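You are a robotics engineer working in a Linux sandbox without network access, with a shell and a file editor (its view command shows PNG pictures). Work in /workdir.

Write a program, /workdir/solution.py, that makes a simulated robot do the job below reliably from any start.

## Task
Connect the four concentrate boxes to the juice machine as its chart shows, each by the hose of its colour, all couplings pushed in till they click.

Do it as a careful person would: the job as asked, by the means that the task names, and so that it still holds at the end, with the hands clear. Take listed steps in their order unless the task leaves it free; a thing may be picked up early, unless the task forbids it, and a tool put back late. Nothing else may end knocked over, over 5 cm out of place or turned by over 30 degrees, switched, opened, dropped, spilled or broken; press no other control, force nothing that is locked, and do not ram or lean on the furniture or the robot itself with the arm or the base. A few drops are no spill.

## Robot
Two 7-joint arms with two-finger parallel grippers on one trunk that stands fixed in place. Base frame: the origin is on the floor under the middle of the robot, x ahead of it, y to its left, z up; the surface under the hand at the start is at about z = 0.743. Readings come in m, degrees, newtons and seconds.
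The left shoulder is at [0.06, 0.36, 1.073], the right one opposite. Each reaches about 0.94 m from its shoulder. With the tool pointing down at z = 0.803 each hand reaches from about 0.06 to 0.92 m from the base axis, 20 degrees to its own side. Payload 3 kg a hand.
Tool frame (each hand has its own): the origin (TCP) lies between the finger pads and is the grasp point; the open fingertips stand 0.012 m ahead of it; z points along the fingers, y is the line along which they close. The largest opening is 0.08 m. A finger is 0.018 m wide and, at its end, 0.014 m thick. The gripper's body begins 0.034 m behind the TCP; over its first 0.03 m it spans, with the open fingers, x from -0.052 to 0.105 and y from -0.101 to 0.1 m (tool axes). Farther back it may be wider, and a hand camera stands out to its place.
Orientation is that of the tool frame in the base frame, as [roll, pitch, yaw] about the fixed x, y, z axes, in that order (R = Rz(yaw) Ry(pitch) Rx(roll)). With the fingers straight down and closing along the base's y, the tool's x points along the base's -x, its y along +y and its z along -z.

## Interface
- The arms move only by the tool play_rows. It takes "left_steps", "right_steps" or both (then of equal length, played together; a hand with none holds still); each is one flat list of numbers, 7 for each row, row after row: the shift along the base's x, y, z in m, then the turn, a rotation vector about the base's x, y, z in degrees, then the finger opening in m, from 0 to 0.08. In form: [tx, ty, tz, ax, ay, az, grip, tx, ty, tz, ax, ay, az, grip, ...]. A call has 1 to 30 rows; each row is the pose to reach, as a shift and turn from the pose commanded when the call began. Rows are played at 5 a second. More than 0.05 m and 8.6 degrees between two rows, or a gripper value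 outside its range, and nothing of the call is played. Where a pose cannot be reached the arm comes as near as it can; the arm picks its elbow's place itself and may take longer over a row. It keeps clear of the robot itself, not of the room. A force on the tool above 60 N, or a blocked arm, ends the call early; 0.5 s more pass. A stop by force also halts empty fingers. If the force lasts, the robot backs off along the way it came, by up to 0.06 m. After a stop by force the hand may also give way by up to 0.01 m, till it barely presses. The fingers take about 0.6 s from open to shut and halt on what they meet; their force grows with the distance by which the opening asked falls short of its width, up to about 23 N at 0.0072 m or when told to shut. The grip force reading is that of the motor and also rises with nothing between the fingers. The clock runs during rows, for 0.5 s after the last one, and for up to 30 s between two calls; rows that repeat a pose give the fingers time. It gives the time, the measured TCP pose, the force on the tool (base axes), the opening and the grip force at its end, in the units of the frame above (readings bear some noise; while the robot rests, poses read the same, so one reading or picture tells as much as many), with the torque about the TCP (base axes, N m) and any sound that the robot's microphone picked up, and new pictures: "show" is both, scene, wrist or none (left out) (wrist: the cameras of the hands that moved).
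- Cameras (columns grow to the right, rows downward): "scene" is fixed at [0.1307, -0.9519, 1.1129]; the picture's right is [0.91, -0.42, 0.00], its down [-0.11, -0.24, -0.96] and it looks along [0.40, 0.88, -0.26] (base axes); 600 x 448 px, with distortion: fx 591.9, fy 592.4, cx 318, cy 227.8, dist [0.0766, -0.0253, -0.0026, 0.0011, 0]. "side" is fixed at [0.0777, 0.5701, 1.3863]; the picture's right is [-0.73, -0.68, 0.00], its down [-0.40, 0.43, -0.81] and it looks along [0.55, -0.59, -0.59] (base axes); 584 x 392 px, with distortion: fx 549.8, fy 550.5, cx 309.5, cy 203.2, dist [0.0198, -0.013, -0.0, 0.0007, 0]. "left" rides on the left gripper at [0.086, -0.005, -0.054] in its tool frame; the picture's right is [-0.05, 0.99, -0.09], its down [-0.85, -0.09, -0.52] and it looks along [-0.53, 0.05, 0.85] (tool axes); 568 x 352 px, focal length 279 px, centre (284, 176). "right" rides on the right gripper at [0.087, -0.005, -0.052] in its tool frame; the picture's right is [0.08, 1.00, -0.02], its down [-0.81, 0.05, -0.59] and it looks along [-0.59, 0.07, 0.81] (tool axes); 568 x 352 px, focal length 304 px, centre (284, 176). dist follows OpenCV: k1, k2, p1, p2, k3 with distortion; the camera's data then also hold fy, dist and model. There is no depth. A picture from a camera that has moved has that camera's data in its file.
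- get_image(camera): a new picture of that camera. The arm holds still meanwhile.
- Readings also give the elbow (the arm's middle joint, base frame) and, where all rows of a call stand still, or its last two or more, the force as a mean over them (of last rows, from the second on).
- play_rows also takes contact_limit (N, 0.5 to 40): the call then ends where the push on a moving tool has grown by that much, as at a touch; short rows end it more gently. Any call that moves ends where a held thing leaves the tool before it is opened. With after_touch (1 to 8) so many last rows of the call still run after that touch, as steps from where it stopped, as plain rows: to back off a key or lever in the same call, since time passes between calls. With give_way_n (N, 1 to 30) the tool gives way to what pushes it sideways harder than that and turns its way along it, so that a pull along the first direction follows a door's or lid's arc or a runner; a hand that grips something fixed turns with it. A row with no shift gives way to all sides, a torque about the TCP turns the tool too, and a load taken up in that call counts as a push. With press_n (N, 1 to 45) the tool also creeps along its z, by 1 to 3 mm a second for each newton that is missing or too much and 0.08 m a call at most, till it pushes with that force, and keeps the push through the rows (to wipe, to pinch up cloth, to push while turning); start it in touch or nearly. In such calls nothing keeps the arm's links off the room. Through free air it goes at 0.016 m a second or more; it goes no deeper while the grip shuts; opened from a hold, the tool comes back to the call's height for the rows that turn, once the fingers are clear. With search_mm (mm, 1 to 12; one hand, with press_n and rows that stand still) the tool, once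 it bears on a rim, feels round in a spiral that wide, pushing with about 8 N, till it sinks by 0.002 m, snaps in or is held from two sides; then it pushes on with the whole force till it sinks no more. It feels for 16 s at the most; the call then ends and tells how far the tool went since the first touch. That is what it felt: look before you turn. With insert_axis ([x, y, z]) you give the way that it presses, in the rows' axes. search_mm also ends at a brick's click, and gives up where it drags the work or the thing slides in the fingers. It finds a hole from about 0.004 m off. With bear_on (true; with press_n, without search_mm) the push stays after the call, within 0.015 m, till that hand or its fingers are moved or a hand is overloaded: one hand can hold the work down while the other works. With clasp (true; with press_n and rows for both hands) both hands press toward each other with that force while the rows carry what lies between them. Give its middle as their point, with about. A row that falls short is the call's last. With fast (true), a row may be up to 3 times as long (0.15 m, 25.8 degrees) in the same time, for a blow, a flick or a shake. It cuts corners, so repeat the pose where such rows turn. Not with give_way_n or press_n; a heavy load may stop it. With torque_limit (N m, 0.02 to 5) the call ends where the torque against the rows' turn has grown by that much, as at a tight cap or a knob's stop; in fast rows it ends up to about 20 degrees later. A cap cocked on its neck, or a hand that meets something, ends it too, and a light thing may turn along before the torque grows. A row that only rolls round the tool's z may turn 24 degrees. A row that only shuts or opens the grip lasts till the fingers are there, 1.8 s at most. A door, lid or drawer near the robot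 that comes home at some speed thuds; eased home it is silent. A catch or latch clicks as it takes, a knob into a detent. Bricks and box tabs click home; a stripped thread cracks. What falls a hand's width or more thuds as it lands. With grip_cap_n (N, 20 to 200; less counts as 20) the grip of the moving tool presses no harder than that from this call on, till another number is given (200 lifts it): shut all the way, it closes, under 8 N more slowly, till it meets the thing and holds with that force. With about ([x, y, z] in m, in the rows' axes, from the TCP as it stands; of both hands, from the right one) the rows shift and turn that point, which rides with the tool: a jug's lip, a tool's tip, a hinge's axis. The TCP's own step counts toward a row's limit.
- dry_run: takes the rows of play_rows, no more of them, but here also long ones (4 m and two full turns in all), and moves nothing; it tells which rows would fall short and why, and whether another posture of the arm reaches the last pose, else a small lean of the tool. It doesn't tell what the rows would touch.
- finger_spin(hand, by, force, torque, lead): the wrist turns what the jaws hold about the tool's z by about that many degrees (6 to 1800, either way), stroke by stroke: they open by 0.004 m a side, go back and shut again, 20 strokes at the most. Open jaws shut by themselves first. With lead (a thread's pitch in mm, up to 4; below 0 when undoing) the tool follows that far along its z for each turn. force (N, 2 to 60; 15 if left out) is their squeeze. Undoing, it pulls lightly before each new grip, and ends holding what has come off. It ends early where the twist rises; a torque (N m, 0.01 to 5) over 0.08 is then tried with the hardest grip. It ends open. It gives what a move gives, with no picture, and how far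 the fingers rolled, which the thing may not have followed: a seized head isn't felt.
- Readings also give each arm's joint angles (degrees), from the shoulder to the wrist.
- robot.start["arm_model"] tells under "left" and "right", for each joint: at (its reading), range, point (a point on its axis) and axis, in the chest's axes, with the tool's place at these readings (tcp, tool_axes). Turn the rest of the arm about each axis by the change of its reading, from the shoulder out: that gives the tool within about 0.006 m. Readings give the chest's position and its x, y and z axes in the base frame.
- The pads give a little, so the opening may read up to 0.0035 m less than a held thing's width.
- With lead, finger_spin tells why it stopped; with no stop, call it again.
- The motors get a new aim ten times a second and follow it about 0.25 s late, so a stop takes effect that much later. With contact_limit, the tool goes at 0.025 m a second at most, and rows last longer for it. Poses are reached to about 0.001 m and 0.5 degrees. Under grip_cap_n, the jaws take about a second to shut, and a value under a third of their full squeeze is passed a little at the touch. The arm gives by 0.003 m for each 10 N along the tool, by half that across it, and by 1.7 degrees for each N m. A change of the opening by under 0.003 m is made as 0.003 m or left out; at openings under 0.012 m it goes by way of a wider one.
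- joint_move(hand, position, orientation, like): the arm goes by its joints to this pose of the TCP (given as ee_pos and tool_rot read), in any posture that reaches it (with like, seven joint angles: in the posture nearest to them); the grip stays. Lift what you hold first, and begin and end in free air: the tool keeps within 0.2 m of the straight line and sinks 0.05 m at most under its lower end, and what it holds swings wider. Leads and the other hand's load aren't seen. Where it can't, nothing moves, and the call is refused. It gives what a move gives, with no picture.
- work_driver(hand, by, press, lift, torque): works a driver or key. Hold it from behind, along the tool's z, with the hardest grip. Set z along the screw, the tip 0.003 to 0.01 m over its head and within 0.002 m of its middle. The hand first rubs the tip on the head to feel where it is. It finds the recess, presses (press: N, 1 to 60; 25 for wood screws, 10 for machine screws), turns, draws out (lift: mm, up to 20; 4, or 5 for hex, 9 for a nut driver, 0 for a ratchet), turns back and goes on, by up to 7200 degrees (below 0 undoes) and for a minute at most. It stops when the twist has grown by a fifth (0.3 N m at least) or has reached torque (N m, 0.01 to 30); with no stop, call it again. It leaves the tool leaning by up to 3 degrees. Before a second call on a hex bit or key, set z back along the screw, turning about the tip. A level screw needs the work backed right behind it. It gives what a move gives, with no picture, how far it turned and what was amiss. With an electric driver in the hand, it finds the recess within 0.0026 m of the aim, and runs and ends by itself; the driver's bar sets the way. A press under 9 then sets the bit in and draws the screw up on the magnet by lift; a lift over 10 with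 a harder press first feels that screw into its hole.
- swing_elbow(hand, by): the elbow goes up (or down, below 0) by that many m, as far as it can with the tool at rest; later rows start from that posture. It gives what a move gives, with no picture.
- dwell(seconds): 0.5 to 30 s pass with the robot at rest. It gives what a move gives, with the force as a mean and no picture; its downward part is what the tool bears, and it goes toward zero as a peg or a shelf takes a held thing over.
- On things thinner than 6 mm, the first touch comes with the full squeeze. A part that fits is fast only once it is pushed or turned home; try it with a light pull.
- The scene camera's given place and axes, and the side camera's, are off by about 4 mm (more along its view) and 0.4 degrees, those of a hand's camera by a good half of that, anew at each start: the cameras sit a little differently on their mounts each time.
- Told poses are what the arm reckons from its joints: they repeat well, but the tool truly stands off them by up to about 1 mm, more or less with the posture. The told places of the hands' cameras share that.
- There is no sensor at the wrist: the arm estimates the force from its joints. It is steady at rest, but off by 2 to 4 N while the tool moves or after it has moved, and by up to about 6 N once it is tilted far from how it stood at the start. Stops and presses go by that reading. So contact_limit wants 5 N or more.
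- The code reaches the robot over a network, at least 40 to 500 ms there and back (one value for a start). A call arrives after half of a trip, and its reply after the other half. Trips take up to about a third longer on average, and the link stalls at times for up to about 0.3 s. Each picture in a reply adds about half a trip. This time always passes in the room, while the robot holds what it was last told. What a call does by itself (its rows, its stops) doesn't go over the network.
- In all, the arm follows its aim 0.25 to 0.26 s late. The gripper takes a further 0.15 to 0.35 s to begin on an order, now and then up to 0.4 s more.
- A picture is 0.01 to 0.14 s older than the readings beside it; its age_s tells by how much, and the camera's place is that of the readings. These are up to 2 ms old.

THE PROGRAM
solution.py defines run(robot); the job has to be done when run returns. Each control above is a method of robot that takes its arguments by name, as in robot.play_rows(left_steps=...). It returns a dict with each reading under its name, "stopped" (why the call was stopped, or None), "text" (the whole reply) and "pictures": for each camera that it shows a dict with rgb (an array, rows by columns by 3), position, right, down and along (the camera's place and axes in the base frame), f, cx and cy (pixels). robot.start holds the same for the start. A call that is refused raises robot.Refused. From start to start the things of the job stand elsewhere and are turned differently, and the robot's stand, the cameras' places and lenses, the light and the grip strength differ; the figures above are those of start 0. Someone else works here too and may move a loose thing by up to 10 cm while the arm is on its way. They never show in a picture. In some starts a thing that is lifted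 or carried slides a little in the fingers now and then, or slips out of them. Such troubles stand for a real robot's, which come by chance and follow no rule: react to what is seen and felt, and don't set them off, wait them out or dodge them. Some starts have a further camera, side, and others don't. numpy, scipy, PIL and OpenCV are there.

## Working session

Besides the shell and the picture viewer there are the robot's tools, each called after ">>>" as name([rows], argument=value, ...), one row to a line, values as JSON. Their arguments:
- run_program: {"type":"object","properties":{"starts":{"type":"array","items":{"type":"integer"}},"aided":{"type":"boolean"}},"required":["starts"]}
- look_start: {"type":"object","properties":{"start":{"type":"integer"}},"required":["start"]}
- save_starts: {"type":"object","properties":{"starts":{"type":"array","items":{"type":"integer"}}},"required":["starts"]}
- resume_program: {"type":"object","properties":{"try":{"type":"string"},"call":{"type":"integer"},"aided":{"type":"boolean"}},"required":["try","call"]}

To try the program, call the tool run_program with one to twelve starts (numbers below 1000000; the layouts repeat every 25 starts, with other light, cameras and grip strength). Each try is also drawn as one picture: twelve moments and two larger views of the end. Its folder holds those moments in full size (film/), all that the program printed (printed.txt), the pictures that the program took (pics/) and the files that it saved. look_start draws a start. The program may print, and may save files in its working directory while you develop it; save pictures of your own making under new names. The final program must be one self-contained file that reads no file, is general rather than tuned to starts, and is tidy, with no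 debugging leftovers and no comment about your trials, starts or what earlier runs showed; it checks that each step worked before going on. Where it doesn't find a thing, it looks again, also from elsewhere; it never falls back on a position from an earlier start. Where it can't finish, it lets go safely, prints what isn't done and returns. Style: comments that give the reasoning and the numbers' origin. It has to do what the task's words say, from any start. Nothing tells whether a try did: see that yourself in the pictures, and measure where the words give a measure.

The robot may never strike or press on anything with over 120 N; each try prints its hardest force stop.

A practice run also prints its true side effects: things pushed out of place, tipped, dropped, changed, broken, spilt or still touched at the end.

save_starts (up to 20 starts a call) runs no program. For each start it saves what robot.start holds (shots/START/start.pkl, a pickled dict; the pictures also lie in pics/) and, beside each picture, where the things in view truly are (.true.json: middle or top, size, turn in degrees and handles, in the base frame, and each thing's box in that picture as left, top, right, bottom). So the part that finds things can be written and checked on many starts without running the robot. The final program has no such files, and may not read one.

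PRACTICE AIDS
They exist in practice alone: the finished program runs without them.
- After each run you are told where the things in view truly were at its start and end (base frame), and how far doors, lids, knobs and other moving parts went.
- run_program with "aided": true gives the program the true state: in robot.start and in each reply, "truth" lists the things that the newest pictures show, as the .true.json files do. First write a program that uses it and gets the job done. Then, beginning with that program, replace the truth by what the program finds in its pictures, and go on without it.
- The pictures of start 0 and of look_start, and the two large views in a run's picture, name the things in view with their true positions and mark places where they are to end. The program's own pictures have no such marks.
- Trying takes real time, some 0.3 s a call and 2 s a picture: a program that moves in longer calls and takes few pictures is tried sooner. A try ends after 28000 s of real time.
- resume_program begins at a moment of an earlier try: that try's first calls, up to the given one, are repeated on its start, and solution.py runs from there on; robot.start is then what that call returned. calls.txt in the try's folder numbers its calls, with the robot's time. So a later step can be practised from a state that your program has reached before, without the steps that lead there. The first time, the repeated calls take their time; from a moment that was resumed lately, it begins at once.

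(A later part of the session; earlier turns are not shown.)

```bash
cd /workdir; cat src/b_see.py src/c_move.py
```

```text
# ------------------------------------------------------------------------------------ seeing

SURE_COUPLING = 0.62  # the match of a bare piece of hose stays below this


class View:
    """A hand camera's picture that can be read at points given in a frame."""

    def __init__(self, picture, frame, cast=1.0, offset=0.0):
        self.axes = np.array([picture["right"], picture["down"], picture["along"]]) @ frame.axes.T
        self.position = frame.local(picture["position"]) - offset * self.axes[0]
        # The told centre counts from the picture's corner, indices from the first pixel's middle.
        self.focal, self.centre = picture["f"], np.array([picture["cx"], picture["cy"]]) - 0.5
        rgb = np.asarray(picture["rgb"], np.float32)
        # The colour cast is divided out, less so near 255, where clipping has already removed it.
        self.rgb = np.float32(rgb / (cast + (1 - cast) * (rgb / 255) ** 12))
        self.layers = colour_layers(self.rgb)

    def pixels(self, points):
        seen = (np.asarray(points) - self.position) @ self.axes.T
        return seen[..., :2] / np.maximum(seen[..., 2:], 1e-3) * self.focal + self.centre

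    def read(self, points, image=None):
        """The picture, or a layer of its size, at a grid of points; 0 where out of view."""
        at = np.float32(self.pixels(points))
        return cv2.remap(self.rgb if image is None else image, at, None, cv2.INTER_LINEAR)

    def distance(self, points):
        """How far points are; 10 m more outside the picture or in its last quarter, where the
        fingers are."""
        share = self.pixels(points) / self.rgb.shape[1::-1]
        hidden = ((share < 0) | (share > [1, 0.75])).any(-1)
        return np.linalg.norm(points - self.position, axis=-1) + 10 * hidden

    def blank(self, corners, keep=None):
        """Take a convex thing out of the colour layers, or out of all but one."""
        pixels = np.clip(self.pixels(corners.reshape(-1, 3)), -20000, 20000)
        for colour in self.layers.keys() - {keep}:
            cv2.fillConvexPoly(self.layers[colour], cv2.convexHull(np.int32(pixels)), 0)


def nearest_view(views, point):
    return min(views, key=lambda view: np.linalg.norm(view.position - point))


def paint_at(views, colours, points):
    """How clearly a grid of points has one of these colours, each in the nearest view of it."""
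    nearest = np.argmin([view.distance(points) for view in views], 0)
    return np.choose(nearest, [view.read(points, sum(view.layers[name] for name in colours)) for view in views])


def colour_layers(rgb):
    """For each colour, from 0 to 1, how clearly each pixel has it."""
    hue, saturation, value = cv2.split(cv2.cvtColor(rgb, cv2.COLOR_RGB2HSV))
    vivid = ramp(saturation, 0.08, 0.33) * ramp(saturation * value, 15, 40)
    # Floor tiles and bare cardboard are faintly warm, so warm colours have to be stronger.
    warm = ramp(saturation, 0.12, 0.42) * ramp(saturation * value, 35, 65) * (hue > 10) * (hue < 75)
    # Bright light shifts orange toward yellow, so the border between them rises with it.
    yellow = ramp(hue - 8.5 * ramp(value, 120, 220), 33, 39)
    layers = (warm * (1 - yellow), warm * yellow,
              vivid * (hue >= 75) * (hue < 150), vivid * (hue > 250) * (hue < 320))
    return dict(zip(COLOURS, np.float32(layers)))


def colour_cast(view):
    """A camera's colour cast, from the grey steel of the table."""
    table = view.read(grid(steps(-0.32, -0.08, 0.004), steps(-0.55, 0.55, 0.004), 0))
    high, low = table.max(2), table.min(2)
    grey = table[(low > 0.6 * high) & (high > 60) & (high < 235)]
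    return np.median(grey / grey.mean(1, keepdims=True), 0) if len(grey) else 1.0


def main_hue(rgb):
    """The hue of a patch's paint; lettering covers less than half of it."""
    hue, saturation, value = cv2.split(cv2.cvtColor(rgb, cv2.COLOR_RGB2HSV))
    purity = saturation * value / (value + 40)
    return np.median(hue[purity >= np.median(purity)])


def by_hue(hues):
    """Which of four hues is each colour's, by their order; None unless they are four distinct ones."""
    if len(hues) != len(COLOURS) or np.diff(np.sort(hues)).min() < 8:
        return None
    return dict(zip(COLOURS, np.argsort(hues)))


def match(image, template, mask=None):
    """Normalised correlation of a template at each place where it lies wholly in the image."""
    mask = None if mask is None else np.uint8(mask)
    score = cv2.matchTemplate(image, np.float32(template), cv2.TM_CCOEFF_NORMED, mask=mask)
    return np.where(np.abs(score) <= 1, score, 0)


def cover(image, template):
    """The image's mean under a template, at the same places as match."""
    return cv2.matchTemplate(image, np.float32(template / template.sum()), cv2.TM_CCORR)


def peaks(score, cells_apart, least):
    return np.argwhere((score == ndimage.maximum_filter(score, int(cells_apart))) & (score > least))


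def distinct(fits, apart):
    """Of (score, frame) pairs, best first, those that don't lie near a better one."""
    kept = []
    for score, frame in sorted(fits, key=lambda fit: -fit[0]):
        if all(np.linalg.norm(frame.origin - other.origin) > apart for _, other in kept):
            kept.append((score, frame))
    return kept


def best_of(fits):
    """The frame of the best of some (score, frame) pairs; None if there are none."""
    return max(fits, key=lambda fit: fit[0], default=(0, None))[1]


def padded(offsets, span):
    """The range that a template of this span covers when shifted by each of the offsets."""
    return offsets[0] + span[0] + (span[1] - span[0]) * np.arange(len(offsets) + len(span) - 1)


def camera_offset(view, pose):
    """How far too much to the right a camera's place is told: as far as its own black fingertips,
    wide open with their middles 45.5 mm from the TCP, seem to be off, beyond their usual -0.8 mm."""
    step = 0.00025
    y, shifts = steps(-0.063, 0.063, step), steps(-0.007, 0.007, step)
    tips = grid(0.009, padded(shifts, y), steps(0, 0.008, step))
    rgb = view.read(pose.at + tips @ pose.rotation.as_matrix().T)
    brightness = np.log(rgb.max(2) + 5).mean(1, keepdims=True)
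    off_finger = np.abs(np.abs(y[:, None]) - 0.0455)
    score = match(brightness, ramp(off_finger, 0.004, 0.006), off_finger < 0.009)
    log('offset', shifts[score.argmax()], score.max())  #dev
    return shifts[score.argmax()] + 0.0008 if score.max() > 0.45 else 0.0


def fit_chart(views, guess, turns, xs, y_reach, z_reach, step):
    """Machine frames near a guess in which the chart's pattern of ink fits, with their scores."""
    y, z = steps(-0.14, 0.14, step), steps(0.133, 0.359, step)
    Y, Z = np.meshgrid(y, z, indexing="ij")
    off_row = np.min([np.abs(Z - row) for row in ROW_Z], 0)
    off_number, off_label = np.abs(Y - 0.1105), np.abs(Y + 0.056)
    ink = (off_row < 0.0225) & ((off_number < 0.0215) | (off_label < 0.078))
    ink |= (off_row < 0.005) & (np.abs(Y) < 0.13) | (Z > 0.356)  # joining lines, heading
    lettering = (off_row < 0.019) & ((off_number < 0.015) | (off_label < 0.052))
    ys, zs = steps(-y_reach, y_reach, step), steps(-z_reach, z_reach, step)
    paleness = [view.rgb.min(2) for view in views]  # every ink is dark in some channel
    for turn, x in itertools.product(turns, xs):
        frame = Frame(guess.origin, guess.heading + turn)
        plane = frame.world(grid(CHART_X + x, padded(ys, y), padded(zs, z)))
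        scores = np.array([match(view.read(plane, pale), ~ink, ~lettering)
                           for view, pale in zip(views, paleness)])
        # The cameras disagree on heights by up to 1 cm, so each fits its own.
        score, height = scores.max(2).mean(0), zs[scores.argmax(2)].mean(0)
        best = score.argmax()
        yield score[best], Frame(frame.world([x, ys[best], height[best]]), frame.heading)


def find_machine(views):
    """The machine's frame, or None if its chart isn't seen."""
    ahead = Frame(np.array([0.78, 0.0, 0.743]))  # within reach, at the told height of the table
    rough = best_of(fit_chart(views, ahead, steps(-30, 30, 6), steps(-0.24, 0.24, 0.012), 0.6, 0.03, 0.005))
    fine = fit_chart(views, rough, steps(-5, 5, 0.5), steps(-0.012, 0.012, 0.002), 0.012, 0.012, 0.0015)
    return best_of(fit for fit in fine if fit[0] > 0.55)


def read_chart(views):
    """The index of the port for each colour, or None if the labels aren't clear."""
    labels = [grid(CHART_X, steps(-0.13, 0.018, 0.002), z + steps(-0.019, 0.019, 0.002)) for z in ROW_Z]
    return by_hue([main_hue(np.vstack([view.read(label) for view in views])) for label in labels])


def fit_boxes(view, guess, turns, reach, step):
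    """Frames near a guess in which a box's top, coloured with a white tape along it, fits."""
    x, y = steps(-0.088, 0.088, step), steps(-0.06, 0.06, step)
    X, Y = np.meshgrid(x, y, indexing="ij")
    top, middle = (np.abs(X) < BOX_DEPTH / 2) & (np.abs(Y) < BOX_WIDTH / 2), np.abs(Y) < 0.021
    shifts = steps(-reach, reach, step)
    # The light comes from above, so a top is paler than the sides, but much brighter.
    value, paleness = view.rgb.max(2), view.rgb.min(2)
    paint = ramp(value - paleness, 10, 45) * value
    for turn in turns:
        frame = Frame(guess.origin, guess.heading + turn)
        plane = frame.world(grid(padded(shifts, x), padded(shifts, y), BOX_HEIGHT))
        painted, pale = view.read(plane, paint), view.read(plane, paleness)
        score = (match(painted, top & ~middle) + match(pale, top & middle, top | middle)) / 2
        score *= ramp(cover(painted, top & ~middle), 0, 80)
        for i, j in peaks(score, 0.1 / step, 0.45):
            yield score[i, j], Frame(frame.world([shifts[i], shifts[j], 0]), frame.heading)


def box_hue(view, box):
    """A number that orders boxes as their colours. Glare blurs the tops' orange and yellow, which
    the sides keep apart at 24 and 44 degrees; other hues there may be reflections."""
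    x, y, _ = box.local(view.position)
    across, band = steps(-0.045, 0.045, 0.003), steps(0.115, 0.175, 0.003)
    side = (grid(np.sign(x) * BOX_DEPTH / 2, across, band) if abs(x) > abs(y)
            else grid(across, np.sign(y) * BOX_WIDTH / 2, band))
    top = grid(across, [-0.045, -0.037, -0.03, 0.03, 0.037, 0.045], BOX_HEIGHT)
    top_hue, side_hue = (main_hue(view.read(box.world(patch))) for patch in (top, side))
    return max(top_hue, 60) + min(side_hue, 45)


def find_boxes(views):
    """By colour, the frame under each box's middle, with x from its socket to its back; None
    unless all four are seen."""
    rough = [fit for view in views
             for fit in fit_boxes(view, Frame(np.zeros(3)), steps(-90, 80, 10), 0.7, 0.008)]
    fine = [fit for _, guess in distinct(rough, 0.1)[:6]
            for fit in fit_boxes(nearest_view(views, guess.origin), guess, steps(-10, 10, 1), 0.018, 0.001)]
    # A box's ends look alike from above; the socket is in the one toward the table's front.
    boxes = [Frame(box.origin, wrap(box.heading, 180)) for score, box in distinct(fine, 0.1)[:4] if score > 0.6]
    order = by_hue([box_hue(nearest_view(views, box.origin), box) for box in boxes])
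    log('boxes', ' | '.join('%.2f h%.0f %.3f %.3f %.0f' % (s, box_hue(nearest_view(views, b.origin), b), *b.origin[:2], wrap(b.heading, 180)) for s, b in sorted(distinct(fine, .1), key=lambda f: -f[1].origin[1])))  #dev
    return order and {colour: boxes[index] for colour, index in order.items()}


def fit_couplings(view, colour, middle, headings, x_reach, y_reach, step, least=SURE_COUPLING):
    """Frames in a level area in which a coupling of a colour fits, with their scores. A
    coupling's frame lies in the middle of its hexagon and heads for the nipple."""
    span = steps(-0.042, 0.042, step)
    xs, ys = steps(-x_reach, x_reach, step), steps(-y_reach, y_reach, step)
    image = view.read(middle + grid(padded(xs, span), padded(ys, span), 0), view.layers[colour])
    scores = []
    for heading in headings:
        X, Y, _ = np.moveaxis(Frame(np.zeros(3), heading).local(grid(span, span, 0)), -1, 0)
        hexagon = ramp(HEX_LENGTH / 2 - np.abs(X), -step, step) * ramp(0.0102 - np.abs(Y), -step, step)
        # Behind the hexagon come 10 mm of bare ferrule, then the hose; the nipple is white.
        hose = (X < -0.025) * ramp(HOSE_WIDTH / 2 - np.abs(Y), -0.002, 0.002)
        near = (X > -0.04) & (X < 0.034) & (np.abs(Y) < np.where(np.abs(X) < 0.024, 0.017, 0.008))
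        near &= (np.abs(X) > 0.015) | (np.abs(Y) > 0.004)  # the upper flat may glare white
        scores.append(match(image, hexagon + hose, near) * ramp(cover(image, hexagon * near), 0.1, 0.3))
    best, which = np.max(scores, 0), np.argmax(scores, 0)
    for i, j in peaks(best, 0.03 / step, least):
        yield best[i, j], Frame(middle + [xs[i], ys[j], 0], headings[which[i, j]])


def find_socket(view, guess):
    """The socket near a guess, a pale ring of 23 mm round a dark hole, or None."""
    step = 0.0005
    span, ys, zs = (steps(-reach, reach, step) for reach in (0.014, 0.02, 0.012))
    radius = np.hypot(*np.meshgrid(span, span))
    ring = ramp(radius, 0.004, 0.006) * ramp(radius, 0.0125, 0.0105)
    face = view.read(guess.world(grid(0, padded(ys, span), padded(zs, span))), view.rgb.min(2))
    score = match(face, ring, radius < 0.014)
    log('socket %.2f' % score.max(), [(round(ys[i], 4), round(zs[j], 4)) for i, j in np.argwhere(score == score.max())])  #dev
    return best_of((score[i, j], Frame(guess.world([0, ys[i], 0]), guess.heading))
                   for i, j in peaks(score, len(ys), 0.55))


def filling(views, colour, hole):
    """How clearly a coupling of a colour stands out of a hole. Only the rear of its hexagon
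    counts, since a socket has a halo of the same colour."""
    rear = hole.world(grid(steps(-0.028, -0.02, 0.002), steps(-0.024, 0.024, 0.002), 0))
    return cover(paint_at(views, [colour], rear), np.ones((5, 7))).max()


def trace_hose(views, colour, coupling):
    """Points 1 cm apart from a coupling's middle along its hose, while that is seen on the table."""
    points = list(coupling.world(grid(-steps(0, 0.03, 0.01), 0, 0)))
    heading, unseen = coupling.heading + 180, 0
    turns, ahead = steps(-45, 45, 3), steps(0.006, 0.03, 0.003)
    # Other hoses hide a few cm of it at most.
    while len(points) < 100 * HOSE_LENGTH and unseen < 5 and not overhang(points[-1]):
        rays = points[-1] + direction(heading + turns)[:, None] * ahead[:, None]
        support = np.average(paint_at(views, [colour], rays), 1, 1 / ahead) - np.abs(turns) / 300
        unseen = 0 if support.max() > 0.2 else unseen + 1
        heading += 0 if unseen else turns[support.argmax()]
        sag = min(0.003, points[-1][2] - HEX_WIDTH / 2)  # from a hole down to the table
        points.append(points[-1] + 0.01 * direction(heading) - sag * UP)
    return np.array(points[:len(points) - unseen])


# ------------------------------------------------------------------------------------ moving

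FINGERS_DOWN = Rotation.from_euler("y", 180, degrees=True)
OVER_BOXES, TRAVEL_HEIGHT = 0.16, 0.25  # from where the gripper's body, and the whole hand, clears them


@dataclass
class Pose:
    """A tool pose. The fingers point down and lean by tilt toward the heading, by roll to its
    left; they close across the heading, and the camera trails behind."""
    at: np.ndarray
    heading: float
    tilt: float = 0.0
    roll: float = 0.0

    @property
    def rotation(self):
        angles = [self.heading, -self.tilt, self.roll]
        return Rotation.from_euler("ZYX", angles, degrees=True) * FINGERS_DOWN

    def shifted(self, by):
        return Pose(self.at + by, self.heading, self.tilt, self.roll)

    def at_height(self, z):
        return self.shifted((z - self.at[2]) * UP)

    def upright(self, z):
        """With the fingers straight down and the hand over the same ground. The arm travels and
        turns like this: a leaning hand takes the wrist through its straight pose, where it flips."""
        return Pose(self.at - self.tilt / 1000 * direction(self.heading), self.heading).at_height(z)

    def way_to(self, goal, step):
        """Poses up to the goal, at most step m and 8 degrees apart (a row may turn 8.6)."""
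        start, end = (np.array([*pose.at, pose.heading, pose.tilt, pose.roll]) for pose in (self, goal))
        change = end - start
        turn = np.hypot(abs(change[3]) + abs(change[5]), change[4])
        count = int(max(np.linalg.norm(change[:3]) / step, turn / 8)) + 1
        return [Pose(row[:3], *row[3:]) for row in np.linspace(start, end, count + 1)[1:]]


def camera_pose(place, heading, tilt):
    """The tool pose that puts the hand's camera at a place."""
    pose = Pose(np.asarray(place), heading, tilt)
    return pose.shifted(-pose.rotation.apply([0.086, -0.005, -0.053]))


def camera_outline(at, heading, tilt):
    return rectangle(at, heading, -0.12 - tilt / 1000, -0.03, 0.048)


def hand_room(at, heading, tilt, obstacles):
    """How far a low hand stays off some obstacles. Its outline from above was found by touch: the
    wide body, a lug in front of it and the camera behind; higher up, the wrist leans out further."""
    parts = (rectangle(at, heading, -0.035 - tilt / 900, 0.03 - tilt / 1100, 0.102),
             rectangle(at, heading, 0, 0.053 - tilt / 1000, 0.025),
             camera_outline(at, heading, tilt))
    wrist = rectangle(at, heading + 180 * (tilt >= 0), abs(tilt) / 600, 0.07 + abs(tilt) / 220, 0.07)
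    return np.min([gap(part, obstacles) for part in parts] + [gap(wrist, [CABINET])], 0)


class Arms:
    """The robot, moved by poses in a frame, with its latest readings."""

    def __init__(self, robot):
        self.robot, self.last = robot, robot.start
        self.model = robot.start["arm_model"]
        self.frame = Frame(np.zeros(3))
        self.opening = dict.fromkeys(HANDS, 0.08)
        self.heard = {"snap": 0, "pop": 0}  # couplings that went home, and that came off

    def pose(self, hand):
        rotation = Rotation.from_euler("xyz", self.last[f"{hand}_tool_rot"], degrees=True)
        heading, pitch, roll = (rotation * FINGERS_DOWN.inv()).as_euler("ZYX", degrees=True)
        at = self.frame.local(self.last[f"{hand}_ee_pos"])
        return Pose(at, self.unwound(hand, at, heading - self.frame.heading), -pitch, roll)

    def gap(self, hand):
        return self.last[f"{hand}_finger_gap"]

    def force(self, hand):
        return self.frame.axes @ self.last[f"{hand}_force"]

    def shoulder(self, hand):
        return self.frame.local(np.add(self.last["chest position"], self.model[hand]["point"][0]))

    def easy_heading(self, hand, at):
        """The heading at which the wrist's last joint is in mid range: with the fingers down, that
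        joint reads the heading less the bearing from the shoulder, mirrored on the right."""
        return HANDS[hand] * np.mean(self.model[hand]["range"][-1]) + heading_of(at - self.shoulder(hand))

    def unwound(self, hand, at, heading):
        """The same heading, as the number that the wrist gets to without passing its limit."""
        easy = self.easy_heading(hand, at)
        return easy + wrap(heading - easy)

    def reserve(self, hand, at, heading, tilt):
        """How far inside the arm's reach poses lie, in m; a degree of the wrist counts as 1 mm.
        The lengths and angles are those of the arm's model, with the elbow up."""
        lean = np.radians(tilt)
        flange = at - 0.207 * (np.sin(lean) * direction(heading) - np.cos(lean) * UP)
        twist = np.abs(wrap(heading - self.easy_heading(hand, flange)))
        span = flange - self.shoulder(hand)
        outward = np.arctan(np.tan(lean) * np.cos(np.radians(heading - heading_of(span))))
        ahead = np.hypot(span[..., 0], span[..., 1]) - 0.088 * np.cos(outward)
        down = 0.088 * np.sin(outward) - span[..., 2]
        stretch = np.hypot(ahead, down)  # to the wrist, by an upper arm of 0.327 and a forearm of 0.393
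        slope = np.arctan2(down, ahead) + np.arccos(np.minimum(1, (stretch + 0.0475 / stretch) / 0.786))
        bend = np.degrees(slope + outward) + 12 - 90  # backward, from the forearm's axis
        return np.min([0.703 - stretch, stretch - 0.22, (152 - twist) / 1000, (28 - bend) / 1000], 0)

    def access(self, hand, at, heading, tilt):
        """The reserve at poses and, for low ones, at the upright poses that the hand comes down from."""
        over = (at - tilt / 1000 * direction(heading)) * [1, 1, 0] + TRAVEL_HEIGHT * UP
        above = np.where(at[..., 2] < OVER_BOXES, self.reserve(hand, over, heading, 0), np.inf)
        return np.minimum(self.reserve(hand, at, heading, tilt), above)

    def play(self, paths, step=0.045, hold=0, **options):
        """Take each hand through its poses, then rest for hold rows. False if one fell short."""
        rows = {}
        for hand, path in paths.items():
            rows[hand] = [self.pose(hand)]
            for goal in path:
                goal = Pose(goal.at, self.unwound(hand, goal.at, goal.heading), goal.tilt, goal.roll)
                rows[hand] += rows[hand][-1].way_to(goal, step)
        count = max(map(len, rows.values())) + hold
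        # 20 rows a call keep its whole turn under the 180 degrees that a rotation vector can tell.
        for first in range(1, count, 20):
            call = {}
            for hand, poses in rows.items():
                poses = poses + poses[-1:] * (count - len(poses))
                start = poses[first - 1]
                call[f"{hand}_steps"] = [
                    float(number) for pose in poses[first:first + 20] for number in (
                        *(pose.at - start.at) @ self.frame.axes,
                        *(pose.rotation * start.rotation.inv()).as_rotvec(degrees=True) @ self.frame.axes,
                        self.opening[hand])]
            self.last = self.robot.play_rows(**call, **options)
            trace_call(self, paths, options, first + 20 >= count)  #dev
            for sound, line in itertools.product(self.heard, self.last["text"].splitlines()):
                self.heard[sound] += "heard" in line and sound in line
            if self.last["stopped"] or "out of reach" in self.last["text"]:
                return False
        return True

    def move(self, hand, *path, **options):
        return self.play({hand: path}, **options)

    def feel(self, hand, *path):
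        """Move slowly, as is due among things, and stop at a touch or a taut hose."""
        return self.move(hand, *path, step=0.02, contact_limit=11)

    def grip(self, hand, opening):
        self.opening[hand] = opening
        self.move(hand, hold=1)

    def untwist(self, hand, pose):
        """Rows let the upper arm and forearm drift about their own axes, in the end to their limits.
        In free air, take up a pose with a posture like the one at the start."""
        twists = np.take(self.last[f"{hand}_joint angles"], [2, 4])
        miss = self.pose(hand).at - pose.at
        if (np.abs(twists).max() > 25 or np.linalg.norm(miss) > 0.01) and max(miss[0], -miss[2]) < 0.12:
            rotation = Pose(pose.at, pose.heading + self.frame.heading, pose.tilt).rotation
            with contextlib.suppress(self.robot.Refused):
                self.last = self.robot.joint_move(
                    hand=hand, position=self.frame.world(pose.at).tolist(),
                    orientation=rotation.as_euler("xyz", degrees=True).tolist(), like=self.model[hand]["at"])
            log('  untwist', hand, twists); trace_call(self, {hand: [pose]}, {})  #dev

    def picture(self, hand):
        reply = self.robot.get_image(camera=hand)
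        trace_picture(self, hand, reply)  #dev
        return reply["pictures"][hand]
```

```bash
cd /workdir; cat src/e_bench.py
```

```text
# ---------------------------------------------------------------------- looking at the table

# When a look fails, the next one is taken from this much elsewhere.
VIEW_SHIFTS = np.array([[0, 0, 0], [-0.04, 0.08, 0.06], [0.03, -0.08, 0.04]])
# The same, to the left and upward, for tries at a hole; the search finds it from 4 mm off.
AIMS = ((0, 0.001), (0, -0.001), (0.004, 0.001), (-0.004, 0.001), (0, 0.005))


class Unfinished(Exception):
    """The job can't be taken any further."""


@dataclass(frozen=True)
class End:
    """One end of a hose, named for where it belongs: at the "machine" or at its "box"."""
    colour: str
    goal: str

    @property
    def other(self):
        return End(self.colour, "box" if self.goal == "machine" else "machine")


ENDS = [End(colour, goal) for colour in COLOURS for goal in ("machine", "box")]


class Bench:
    """What is known of the things on the table, and the looks that tell it."""

    def __init__(self, arms):
        self.arms = arms
        self.casts, self.offsets = dict.fromkeys(HANDS, 1.0), dict.fromkeys(HANDS, 0.0)
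        self.ports, self.boxes = {}, {}  # by colour
        self.loose = {}  # the frames of the couplings that lie about, by end
        self.hidden = {}  # the same for one that is only reckoned from its hose
        self.half_in = set()  # the ends that stand in their holes without having clicked
        self.clicked = set()  # the ends that were heard to go home
        self.plugged = set()  # those of them that are still seen there
        self.views = []  # of the hoses as they now lie
        self.aims = {end: itertools.cycle(AIMS) for end in ENDS}

    def hole(self, end):
        """The frame of the port or socket for an end; x leads into it."""
        if end.goal == "machine":
            return Frame(np.array([0, PORT_Y[self.ports[end.colour]], HOLE_HEIGHT]))
        box = self.boxes[end.colour]
        return Frame(box.world([-BOX_DEPTH / 2, 0, HOLE_HEIGHT]), box.heading)

    def place_box(self, colour, socket):
        self.boxes[colour] = Frame(socket.world([BOX_DEPTH / 2, 0, 0]) * [1, 1, 0], socket.heading)
        NOTE['boxes'] = {c: (b.origin, b.heading) for c, b in self.boxes.items()}  #dev

    def side(self, end):
        """1 for the end that belongs on its hose's left, -1 for the other."""
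        return np.sign(self.hole(end).origin[1] - self.hole(end.other).origin[1])

    def obstacles(self):
        """The outlines of all that a low hand has to keep off."""
        stubs = [rectangle(hole.origin, hole.heading, -0.042, 0, 0.011) for hole in map(self.hole, self.plugged)]
        return [CABINET, PORT_BLOCK] + stubs + [box_outline(box.origin, box.heading) for box in self.boxes.values()]

    def view(self, hand):
        return View(self.arms.picture(hand), self.arms.frame, self.casts[hand], self.offsets[hand])

    def overview(self, tilt, shift):
        """A view of each half of the table from above its front edge."""
        self.arms.opening = dict.fromkeys(HANDS, 0.08)
        poses = {hand: camera_pose(shift + [-0.36, 0.27 * side, 0.5], 0, tilt) for hand, side in HANDS.items()}
        self.arms.play({hand: [pose] for hand, pose in poses.items()})
        for hand, pose in poses.items():
            self.arms.untwist(hand, pose)
        return [self.view(hand) for hand in HANDS]

    def locate_machine(self):
        """Find the machine, take up its frame and read its chart."""
        for shift in VIEW_SHIFTS:
            self.arms.frame = base = Frame(np.zeros(3))
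            self.arms.play({hand: [Pose(shift + [0.45, 0.24 * side, 1.15], -22 * side, 38)]
                            for hand, side in HANDS.items()})
            pictures = {hand: self.arms.picture(hand) for hand in HANDS}
            self.offsets = {hand: camera_offset(View(pictures[hand], base), self.arms.pose(hand)) for hand in HANDS}
            machine = find_machine([View(pictures[hand], base, offset=self.offsets[hand]) for hand in HANDS])
            log('machine', machine); NOTE['machine'] = machine and (machine.origin, machine.heading)  #dev
            if machine is None:
                continue
            self.arms.frame, self.casts = machine, dict.fromkeys(HANDS, 1.0)
            self.casts = dict(zip(HANDS, map(colour_cast, self.overview(-7, shift))))
            self.ports = read_chart([View(pictures[hand], machine, self.casts[hand], self.offsets[hand]) for hand in HANDS])
            log('ports', self.ports); NOTE['casts'] = self.casts; NOTE['offsets'] = self.offsets  #dev
            if self.ports:
                return
        raise Unfinished("the machine's chart can't be read")

    def locate_boxes(self):
        for shift in VIEW_SHIFTS:
            boxes = find_boxes(self.overview(17, shift))
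            if boxes:
                self.boxes = boxes
                NOTE['boxes'] = {c: (b.origin, b.heading) for c, b in boxes.items()}  #dev
                return
        raise Unfinished("the four boxes can't be made out")

    def add_view(self, view):
        """Keep a view of the hoses, without the colours of the chart and the boxes."""
        view.blank(grid([0.042, 0.4], [-0.16, 0.16], [0.05, 0.44]))
        for box in self.boxes.values():
            view.blank(box.world(grid([-0.084, 0.084], [-0.056, 0.056], [0.015, 0.195])))
        self.views.append(view)

    def check_plugged(self, views):
        """A click is trusted while anything of the coupling shows, since hoses may hide most of it.
        After a pop, the one that shows least has come off."""
        fills = {end: filling(views, end.colour, self.hole(end)) for end in ENDS}
        emptiest = sorted(self.clicked, key=fills.get)[:self.arms.heard["pop"]]
        self.arms.heard["pop"] = 0
        self.clicked -= {end for end in emptiest if fills[end] < 0.22}
        self.plugged = {end for end in self.clicked if fills[end] > 0.05}
        self.half_in = {end for end in ENDS if fills[end] > 0.3} - self.clicked
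        log('  filled', ' '.join('%.2f' % fills[e] + '*' * (e in self.clicked) for e in ENDS))  #dev
        if self.plugged != self.clicked: log('NOTE unseen', self.clicked - self.plugged)  #dev
        if self.half_in: log('NOTE half', self.half_in)  #dev

    def locate_couplings(self, shift):
        views = self.overview(-7, shift)
        self.check_plugged(views)
        self.views, self.loose, self.hidden = [], {}, {}
        for view in views:
            self.add_view(view)
        for colour in {end.colour for end in ENDS if end not in self.plugged}:
            self.locate_ends(colour)
        self.half_in -= self.loose.keys()
        self.mark_couplings()

    def locate_ends(self, colour):
        """Find the loose ends of one hose; the one further left is to go to the hole further left."""
        ends = sorted((end for end in ENDS if end.colour == colour and end not in self.plugged), key=self.side)
        fits = [(score, coupling) for view, side in zip(self.views, HANDS.values())
                for score, coupling in fit_couplings(view, colour, np.array([-0.13, 0.28 * side, HEX_WIDTH / 2]),
                                                     steps(0, 345, 15), 0.24, 0.32, 0.002, least=0.25)
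                if not self.is_plugged(view, coupling)]
        found = [coupling for score, coupling in distinct(fits, 0.04)[:len(ends)] if score > SURE_COUPLING]
        log('couplings', colour, ['%.2f %.3f %.3f %d' % (s, *c.origin[:2], wrap(c.heading)) for s, c in distinct(fits, 0.04)[:3]])  #dev
        record = self.loose
        if fits and not found and len(ends) == 2:  # poor fits are pieces of the hose, which lead to an end
            traces = [trace_hose(self.views, colour, piece) for _, piece in distinct(fits, 0.04)[:8]]
            *_, before, last = max(traces, key=len)
            found, record = [Frame(last + 3 * (last - before), heading_of(last - before))], self.hidden
        for coupling in found:
            rest = [other.origin for other in found if other is not coupling]
            far = rest[0] if rest else trace_hose(self.views, colour, coupling)[-1]
            record[ends[-1] if coupling.origin[1] > far[1] else ends[0]] = coupling

    def mark_couplings(self):
        """Glare turns parts of an orange coupling yellow; they mustn't pass for another hose."""
        for view, (end, coupling) in itertools.product(self.views, self.loose.items()):
            view.blank(coupling.world(grid([-0.016, 0.016], [-0.011, 0.011], [0, 0.004])), keep=end.colour)

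    def is_plugged(self, view, coupling):
        """Whether what seems to lie on the table is a plugged coupling higher up on the same ray."""
        ray = view.position - coupling.origin
        raised = coupling.origin + ray * (HOLE_HEIGHT - coupling.origin[2]) / ray[2]
        return any(np.linalg.norm(self.hole(end).world([-HEX_LENGTH / 2, 0, 0]) - raised) < 0.022
                   for end in self.plugged | self.half_in)

    def hose(self, end):
        """Points 1 cm apart from an end along its hose. An end that is hidden or hangs over the edge
        is reckoned from the other one, as if the unseen rest of the hose ran straight on."""
        known = self.loose | self.hidden
        if end in known:
            return trace_hose(self.views, end.colour, known[end])
        hole = self.hole(end.other)
        other = known.get(end.other, Frame(hole.world([-HEX_LENGTH / 2, 0, 0]), hole.heading))
        seen = trace_hose(self.views, end.colour, other)
        rest = np.arange(1, 100 * HOSE_LENGTH + 5 - len(seen))
        return np.vstack([seen, seen[-1] + np.outer(rest, seen[-1] - seen[-2]) * [1, 1, 0]])[::-1]

    def look_at_socket(self, hand, end):
        """Correct a box's place by its socket, seen from straight ahead. False if it isn't there."""
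        hole = self.hole(end)
        self.arms.opening[hand] = 0.08
        self.approach(hand, Pose(hole.world([-0.17, 0, 0]), hole.heading))
        NOTE['hole'] = (hole.origin, hole.heading, end.colour)  #dev
        socket = find_socket(self.view(hand), hole)
        NOTE.pop('hole')  #dev
        if socket:
            self.place_box(end.colour, socket)
        return socket is not None

    def look_closer(self, hand, end, pose):
        """Look down on where an end is to be gripped. False if its coupling is no longer there."""
        self.arms.opening[hand] = 0.08
        self.approach(hand, pose)
        self.add_view(self.view(hand))
        view, coupling = self.views[-1], self.loose.get(end)
        if coupling is None or view.distance(coupling.world(grid([-0.03, 0.03], [-0.01, 0.01], 0))).max() > 1:
            return True
        fits = list(fit_couplings(view, end.colour, coupling.origin, coupling.heading + steps(-24, 24, 3), 0.02, 0.02, 0.001))
        log('closer', end, ['%.2f %.3f %.3f %d' % (s, *c.origin[:2], wrap(c.heading)) for s, c in fits])  #dev
        self.loose[end] = best_of(fits) or coupling
        self.mark_couplings()
        return bool(fits)

    def approach(self, hand, pose):
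        """Bring a hand over a pose, from the front so as to miss the machine; the other one makes room."""
        other, = HANDS.keys() - {hand}
        aside = Pose(self.arms.frame.local([0.4, 0.55 * HANDS[other], 1.2]), 0)
        return self.arms.play({hand: way_out(pose)[:0:-1], other: [aside]})

    def descend(self, hand, pose):
        return self.approach(hand, pose) and self.arms.feel(hand, way_out(pose)[0], pose)

    def withdraw(self, hand):
        """Take an empty hand up by feel: a plugged hose that has caught on it could tip its box. If
        one has, the hand goes down again and slips out from under it."""
        arms, start = self.arms, self.arms.pose(hand)
        for way in (0, 90, -90, 180):
            if arms.feel(hand, *way_out(arms.pose(hand))):
                return
            if not arms.last["stopped"]:
                break
            log('NOTE hooked')  #dev
            low = start.shifted(0.01 * UP)
            arms.feel(hand, low, low.shifted(0.05 * direction(start.heading + way)))
        # The wrist can't right itself here; in free air the next overview will see to that.
        high = arms.pose(hand).at_height(0.4)
        arms.feel(hand, high, high.shifted(min(0, -0.25 - high.at[0]) * direction(0)))


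def way_out(pose):
    """Upright, then straight up, then forward to pass the machine, and higher than a hose reaches.
    Over the boxes the hand keeps its lean, without which it may not reach that far."""
    over = pose.upright(TRAVEL_HEIGHT)
    front = over.shifted([min(0, -0.12 - over.at[0]), 0, 0.06])
    if pose.at[2] > OVER_BOXES:
        return [pose, pose.at_height(TRAVEL_HEIGHT), front]
    return [pose.upright(pose.at[2] + 0.07), over, front]


# --------------------------------------------------------------------------- backing the boxes

def is_ready(bench, colour):
    """Whether a box may stay as it is: backed within the cameras' error, in reach of its hose, and
    square enough to leave the hand room at all holes near it."""
    box, (low, high) = bench.boxes[colour], slot_limits(bench.ports[colour])
    poses = [plug_pose(hole, NIPPLE_LENGTH) for hole in map(bench.hole, set(ENDS) - bench.plugged)]
    roomy = all(hand_room(pose.at, pose.heading, pose.tilt, bench.obstacles()) > 0.004
                for pose in poses if abs(pose.at[1] - box.origin[1]) < 0.19)
    return (is_backed(box.origin, box.heading, 14 if roomy else 3.5, 0.015)
            and all(low - 0.008 < y < high + 0.008 for _, y, _ in box.world(grid([-0.08, 0.08], 0, 0))))


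def do_push(bench, push):
    arms, hand, rest, stalls = bench.arms, push.hand, push.path, 0
    arms.opening[hand] = push.opening
    if bench.descend(hand, rest[0]):
        # A box sticks and slips. At 8 mm a second its jerks stay small, and 40 N is more than it
        # needs. After a stop the push goes on from there, for as long as it gets further.
        while len(rest) > 1 and stalls < 2:
            if arms.move(hand, *rest[1:7], step=0.002, contact_limit=max(40 - np.linalg.norm(arms.force(hand)), 10)):
                rest, stalls = rest[6:], 0
                continue
            here = arms.pose(hand).at
            made = np.argmin([np.linalg.norm(pose.at - here) for pose in rest])
            rest = [pose.shifted((here - rest[made].at) * [0.5, 0.5, 0]) for pose in rest[made:]]
            stalls = 0 if made else stalls + 1
        first, touch, here = push.path[0], push.path[RUN_UP], arms.pose(hand)
        arms.move(hand, here.shifted(1.3 * turned(first.at - touch.at, here.heading - first.heading)), step=0.005)
    bench.withdraw(hand)


def back_boxes(bench, tried):
    """Find the boxes and push those that need it against the rail, with a new look after a push on each side."""
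    while True:
        bench.locate_boxes()
        plans = []
        for side in HANDS.values():
            movable = [colour for colour, box in bench.boxes.items()
                       if box.origin[1] * side > 0 and End(colour, "box") not in bench.plugged
                       and not is_ready(bench, colour) and sum(push.colour == colour for push in tried) < 9]
            if movable:
                plans.append(plan_pushes(bench.arms, bench.boxes, movable, bench.ports, tried))
                log('plan', ' ; '.join('%s z%d%s n%d > %.3f %.3f %.0f' % (p.colour, 100 * p.path[0].at[2], '*' * (p.opening > .02), len(p.path), *p.result.origin[:2], p.result.heading) for p in plans[-1]))  #dev
        if not any(plans):
            return
        for plan in filter(None, plans):
            do_push(bench, plan[0])
            tried.append(plan[0])
```

```bash
cd /workdir; cat src/d_push.py; cat dev/sum.sh dev/seg.sh dev/build.sh; ls runs
```

```text
# ------------------------------------------------------------------- planning pushes on boxes
# A box slides at 8 to 17 N and a coupling takes up to 20 N to click, so each box has to stand
# square against the rail. It is too wide to grip; the shut fingertips push it there.

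# Tilt and height of the pushing tool: low, or else with the gripper's body above the boxes and
# only the fingers beside them. Any but the lowest push could tip a box over its long edge.
PUSH_STYLES = ((42, 0.08), (42, 0.11), (25, 0.178), (8, 0.172), (-25, 0.178))
# The hand is always turned off the face's normal, so that one finger touches, with its corner. That
# holds by friction up to a slant of about 30 degrees; two fingers flat on a face chatter and skid.
PUSH_SKEWS, PUSH_SLANTS = (-60, -35, -18, 18, 35, 60), (-28, -15, 0, 15, 28)
PUSH_STEP, RUN_UP = 0.005, 3  # a push starts so many steps, twice the cameras' error, off the box
FRICTION_RADIUS = 0.095  # a box bears on its corners
LONGEST_SPAN = 0.465  # from port to socket; the hose is 0.52 m long and needs two bends


@dataclass
class Push:
    colour: str
    hand: str
    opening: float
    touch: np.ndarray
    path: list  # of tool poses, a step apart
    result: Frame
    effort: float


def slot_limits(port):
    """Between which y a box is in reach of its hose and has at least 2 cm of rail behind it."""
    outmost = RAIL_END_Y + BOX_WIDTH / 2 - 0.02
    return np.clip(PORT_Y[port] + np.array([-1, 1]) * LONGEST_SPAN, -outmost, outmost)


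def dot(a, b):
    return (a * b).sum(-1)


def cross(a, b):
    return a[..., 0] * b[..., 1] - a[..., 1] * b[..., 0]


def turned(points, heading):
    return points[..., :1] * direction(heading) + points[..., 1:2] * direction(heading + 90)


def hind_corner(place, heading):
    """From a box's middle to the corner that meets the rail or a foot first, and the slack left there."""
    corners = np.array([BOX_DEPTH * direction(heading) + BOX_WIDTH * direction(heading + side) for side in (90, -90)]) / 2
    x, y, _ = np.moveaxis(place + corners, -1, 0)
    slack = np.where(np.abs(y) < FOOT_END_Y, FOOT_X, RAIL_X) - x
    return np.where((slack[0] < slack[1])[..., None], *corners), slack.min(0)


def is_backed(place, heading, turn=2, play=0.005):
    """Whether a box stands square against the rail or a foot."""
    return (np.abs(heading) < turn) & (hind_corner(place, heading)[1] < play)


def held_back(shift, spin, corner, facing, touching):
    """What a wall that faces some way leaves of a box's motion: it holds the corner that touches it
    still, or lets it slip with a friction of 0.7 (35 degrees)."""
    lever, normal = np.cross(UP, corner) / FRICTION_RADIUS, direction(facing)
    speed = shift + np.cross(UP, corner) * spin[:, None]
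    holding = lever * (dot(lever, speed) / (1 + dot(lever, lever)))[:, None] - speed
    way = direction(facing + np.clip(wrap(heading_of(holding) - facing), -35, 35))
    size = -dot(speed, normal) / (dot(way, normal) + dot(lever, normal) * dot(lever, way))
    reaction = way * (np.maximum(size, 0) * touching)[:, None]
    return shift + reaction, spin + cross(corner, reaction) / FRICTION_RADIUS ** 2


def slide(box, contacts, forces):
    """Places and headings, step by step, of a box that is pushed slowly at each of some points in
    some direction (both in its own frame), and the share of the push that still moves it. It moves
    along the sum of the forces and turns by their torque over the square of the friction radius."""
    place, heading = np.tile(box.origin, (len(forces), 1)), np.full(len(forces), float(box.heading))
    track, outward = [(place, heading, np.ones(len(forces)))], np.copysign(90, box.origin[1])
    for _ in range(44):
        shift, arm = direction(heading + forces), turned(contacts, heading)
        spin = cross(arm, shift) / FRICTION_RADIUS ** 2
        # The inner rear corner may meet the machine's side.
        inner = (BOX_DEPTH * direction(heading) + BOX_WIDTH * direction(heading - outward)) / 2
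        on_side = gap(rectangle(place + inner, 0, 0, 0, 0), [CABINET]) < 0.002
        shift, spin = held_back(shift, spin, inner, outward, on_side)
        # With the hind corner past the rail's end, that end meets the box's back, or nothing does.
        corner, slack = hind_corner(place, heading)
        past = np.maximum(0, np.abs((place + corner)[:, 1]) - RAIL_END_Y + 0.012) * np.sign(place[:, 1])
        missed = past * heading > 0
        inset = (past * ~missed)[:, None] * direction(heading + 90)
        shift, spin = held_back(shift, spin, corner - inset, 180, (slack + inset[:, 0] < 0) & ~missed)
        ease = np.hypot(np.linalg.norm(shift, axis=1), spin * FRICTION_RADIUS)
        # A box wedges between both, and hooks behind the rail's end unless that corner comes forward.
        ease *= ~(on_side & (dot(shift + np.cross(UP, inner) * spin[:, None], direction(outward)) < -0.1))
        ease *= ~(missed & (slack < 0.007) & (shift[:, 0] - corner[:, 1] * spin > -0.3))
        scale = PUSH_STEP / np.maximum(np.linalg.norm(shift + np.cross(UP, arm) * spin[:, None], axis=1), 0.4)
        place, heading = place + shift * scale[:, None], heading + np.degrees(spin * scale)
        track.append((place, heading, ease))
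    return map(np.array, zip(*track))


def work_left(colour, place, heading, others, ports):
    """About how many pushes a box still needs."""
    def slot(place, heading):  # pushed on its front, it slides to the rail and turns about its corner
        corner, slack = hind_corner(place, heading)
        return (place + corner)[..., 1] + slack * np.sin(np.radians(heading)) + cross(corner, direction(heading))

    y = slot(place, heading)
    allowed = np.clip(np.copysign(np.maximum(np.abs(y), CABINET[4] + BOX_WIDTH / 2), y), *slot_limits(ports[colour]))
    astray = np.abs(y - allowed)
    done = is_backed(place, heading) & (astray < 0.005)
    for other in others:  # a box that still has to turn needs more room
        astray += np.maximum(0, BOX_WIDTH + np.abs(heading) / 3000 - np.abs(allowed - slot(other.origin, other.heading)))
    return np.where(done, 0, 1.5 + np.abs(heading) / 30 + astray / 0.03)


def good_pushes(arms, colour, boxes, ports, tried):
    """The most promising pushes on one box that keep box and hand clear of everything else."""
    faces, contacts, slants = [], [], []
    for face, share, slant in itertools.product((0, 90, -90, 180), (-1, -0.5, 0, 0.5, 1), PUSH_SLANTS):
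        depth, width = (BOX_DEPTH, BOX_WIDTH) if face % 180 == 0 else (BOX_WIDTH, BOX_DEPTH)
        contacts.append(turned(np.array([-depth / 2, share * (width / 2 - 0.018)]), face))
        faces.append(face)
        slants.append(slant)
    faces, contacts, slants = np.array(faces), np.array(contacts), np.array(slants)
    place, heading, ease = slide(boxes[colour], contacts, faces + slants)
    others = [box for name, box in boxes.items() if name != colour]
    obstacles = [box_outline(box.origin, box.heading) for box in others] + [CABINET]
    # Where there is no other way, a box may nudge its neighbour aside or glance off the machine.
    overlap = np.maximum.accumulate(np.maximum(0, 0.002 - gap(box_outline(place, heading), obstacles + [PORT_BLOCK])))
    # A slanted push would slip then.
    free = (ease > 0.5) & (overlap < np.where(np.abs(slants) > 20, 0.003, 0.035)) & (np.abs(heading) < 85)
    free &= (np.abs(place[..., 1]) < np.maximum(EDGE_Y - 0.065, np.abs(place[0, :, 1]) + 0.001))
    touch, facing = place + turned(contacts, heading), heading + faces
    # Where a wall takes part of the push, the finger has to lead by the arm's give, or it slips.
    touch += 0.012 * np.maximum.accumulate(ramp(ease, 1, 0))[..., None] * direction(facing)
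    travel = PUSH_STEP * np.arange(len(place))[:, None]
    # A push across a box could tip it over unless it is low, or short and at an end, where it turns it.
    across, nudge = np.abs(np.sin(np.radians(faces + slants))), (np.abs(contacts[:, 0]) > 0.05) & (travel < 0.042)
    toil = np.maximum.accumulate(ramp(ease, 0.65, 0.5))
    left = work_left(colour, place, heading, others, ports)
    hand = "left" if boxes[colour].origin[1] > 0 else "right"
    options = []
    for (tilt, height), skew in itertools.product(PUSH_STYLES, PUSH_SKEWS):
        aim, opening = facing + skew, 0.04 if height < OVER_BOXES else 0.004  # spread out past the lug
        at = touch - fingertip_lead(abs(tilt)) * direction(aim) + height * UP
        at += np.sign(skew) * (opening / 2 + 0.012) * direction(aim + 90)
        everything = obstacles + [box_outline(place, heading)] + [PORT_BLOCK] * (height < 0.1)
        if height < OVER_BOXES:
            clear = (hand_room(at, aim, tilt, everything) > 0.005) & (at[..., 0] < RAIL_X)
        else:
            clear = gap(rectangle(at, aim, -0.03 - tilt / 2500, 0.012, 0.02), obstacles) > 0.006
            clear &= tilt < 15 or gap(camera_outline(at, aim, tilt), everything) > 0  # leaning lowers it
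        clear &= (hand_room(at, aim, tilt, [CABINET]) > 0.012) & ((height * across < 0.085) | nudge)
        possible = np.logical_and.accumulate(free & clear & (arms.access(hand, at, aim, tilt) > 0))
        effort = 0.6 + 2 * travel + (slants / 42) ** 4 + abs(skew) / 300 + 5 * height + overlap / 0.025
        effort += toil * (1 + (slants / 15) ** 2) + 0.5 * (height > 0.1) * across
        # A box that turns less than foreseen mustn't come to lie flat on the fingers.
        effort += ramp(np.sign(skew) * (heading[0] - heading), abs(skew) - 15, abs(skew))
        effort += ramp(np.abs(place[..., 1]), RAIL_END_Y - 0.02, RAIL_END_Y + 0.04)
        for push in tried:  # if it could be made again, it has come to nothing
            effort += np.linalg.norm(touch[0] - push.touch, axis=1) < 0.012
            effort += np.linalg.norm(at[0] - push.path[RUN_UP].at, axis=1) < 0.012
        # Pushes shorter than the cameras' error might not touch at all.
        total = np.where(possible & ((travel > 0.012) | (left == 0)), left + effort, np.inf)
        options += [(total[end, k], k, end, at, aim, tilt, opening, effort[end, k])
                    for k, end in enumerate(total.argmin(0)) if np.isfinite(total[end, k])]
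    pushes = {}
    for _, k, end, at, aim, tilt, opening, effort in sorted(options, key=lambda option: option[0]):
        # One push for each face and sense of turning keeps the choice varied.
        kind = (faces[k], np.round((heading[end, k] - heading[0, k]) / 15), np.round(place[end, k, 1] / 0.025))
        if kind not in pushes and len(pushes) < 16:
            path = [Pose(at[i, k], aim[i, k], tilt) for i in range(end + 1)]
            path[:0] = [path[0].shifted(i * PUSH_STEP * direction(facing[0, k])) for i in range(-RUN_UP, 0)]
            pushes[kind] = Push(colour, hand, opening, touch[0, k], path, Frame(place[end, k], heading[end, k]), effort)
    return pushes.values()


def fingertip_lead(tilt):
    """How far the fingertips' front edge stands ahead of the TCP."""
    return 0.012 * np.sin(np.radians(tilt)) + 0.009 * np.cos(np.radians(tilt))


def plan_pushes(arms, boxes, movable, ports, tried):
    """A short series of pushes that backs the movable boxes, or gets nearest to it: a best-first search."""
    def plan(pushes, state):
        left = sum(work_left(colour, state[colour].origin, state[colour].heading,
                             [box for name, box in state.items() if name != colour], ports)
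                   for colour in movable)
        return 1.2 * left + sum(push.effort for push in pushes), left, pushes, state

    def cell(state):
        return tuple(np.round([[*state[colour].origin / 0.02, state[colour].heading / 10] for colour in movable]).flat)

    queue, visited = [plan([], boxes)], {}
    while queue and len(visited) < 80:
        queue.sort(key=lambda entry: entry[0])
        cost, left, pushes, state = queue.pop(0)
        if left == 0:
            return pushes
        if cell(state) not in visited:
            visited[cell(state)] = (cost if pushes else np.inf, pushes)
            queue += [plan(pushes + [push], {**state, colour: push.result})
                      for colour in movable for push in good_pushes(arms, colour, state, ports, tried)]
    return min(visited.values(), key=lambda entry: entry[0])[1]


#!/bin/bash
# one line per step of each try
for d in runs/$1*; do echo "== $d $(grep -oE 'real [0-9:]+' $d/log.txt | sed -n '1p;$p' | tr '\n' ' ') untwist $(grep -c untwist $d/log.txt) reach $(grep -c 'out of reach' $d/log.txt)"
python - $d <<'PY'
import sys,re
out=[];c=''
for l in open(sys.argv[1]+'/log.txt'):
    m=re.match(r'  c(\d+)',l)
    if m: c=m[1]
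    if l.startswith('plan'): out.append('P'+l[5:6].strip())
    elif l.startswith('NEXT'): w=l.split(); out.append('| c%s %s'%(c,'none' if w[1]=='None' else w[1][0]+w[1].split('/')[1][0]))
    elif l.startswith('GRIP'): out.append(l.split()[1][0].upper()+('free' if '->' in l else ''))
    elif l.startswith('take failed'): out.append('TAKE!')
    elif l.startswith('  depth'): out.append('+' if 'True' in l else '-')
    elif l.startswith('plug') and 'NONE' in l: out.append('NONE!')
    elif l.startswith('closer') and '[]' in l: out.append('GONE!')
    elif l.startswith('NOTE'): out.append(l[5:].strip())
    elif 'out of reach' in l: out.append('reach%s!'%c)
    elif 'passed its limit' in l: out.append('OVER%s!'%c)
    elif re.search('left the|slip|thud',l): out.append('slip%s!'%c)
print(' '.join(out))
PY
done
#!/bin/bash
# log lines of a try from one call to another
awk -v a=$2 -v b=$3 '{ if (match($1,/^c[0-9]+$/)) c=substr($1,2)+0; if (c>=a && c<=b) print }' runs/$1/log.txt | sed -E 's/ real [0-9:]+ picture//; s/ t[0-9]+\.[0-9] / /; s/([ [-])0\./\1./g' | dev/short.sh ${4:-200}
#!/bin/bash
# dev build: sources + logging tail (+ optional extra file); "final" strips the dev lines
cd /workdir
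if [ "$1" = final ]; then
  cat src/[a-z]_*.py | grep -v '#dev$' | sed -e :a -e '/^\n*$/{$d;N;ba' -e '}' > solution.py
else
  cat src/[a-z]_*.py src/dev_tail.py $1 > solution.py
fi
python -m py_compile solution.py && wc -l solution.py; rm -rf __pycache__
002_start8
004_start3
005_start3
006_start103
006_start128
006_start28
006_start3
006_start53
006_start78
007_start103
007_start153
007_start28
007_start3
007_start53
007_start78
008_start103
008_start153
008_start28
008_start3
008_start53
009_start200
009_start202
009_start204
009_start206
009_start208
009_start213
009_start216
009_start218
009_start219
009_start220
009_start222
009_start224
010_start103
010_start153
010_start28
010_start3
010_start53
010_start78
011_start301
011_start305
011_start307
011_start309
011_start310
011_start311
011_start312
011_start314
011_start315
011_start317
011_start321
012_start202
012_start206
012_start208
012_start216
012_start219
012_start224
012_start305
012_start315
013_start202
013_start206
013_start224
013_start305
013_start310
013_start315
014_start315
015_start315
016_start202
016_start206
016_start216
016_start224
017_start224
018_start206
019_start200
019_start204
019_start206
019_start208
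019_start213
019_start216
019_start219
019_start224
019_start301
019_start305
019_start310
019_start315
020_start200
020_start204
020_start224
020_start310
021_start200
021_start224
021_start310
022_start310
023_start310
024_start310
025_start401
025_start404
025_start405
025_start406
025_start408
025_start410
025_start412
025_start413
025_start415
025_start416
025_start419
025_start424
026_start401
026_start406
026_start413
026_start415
026_start416
026_start502
026_start503
026_start504
026_start507
026_start509
026_start511
026_start514
027_start406
028_start406
029_start406
030_start406
031_start511
032_start416
033_start509
```

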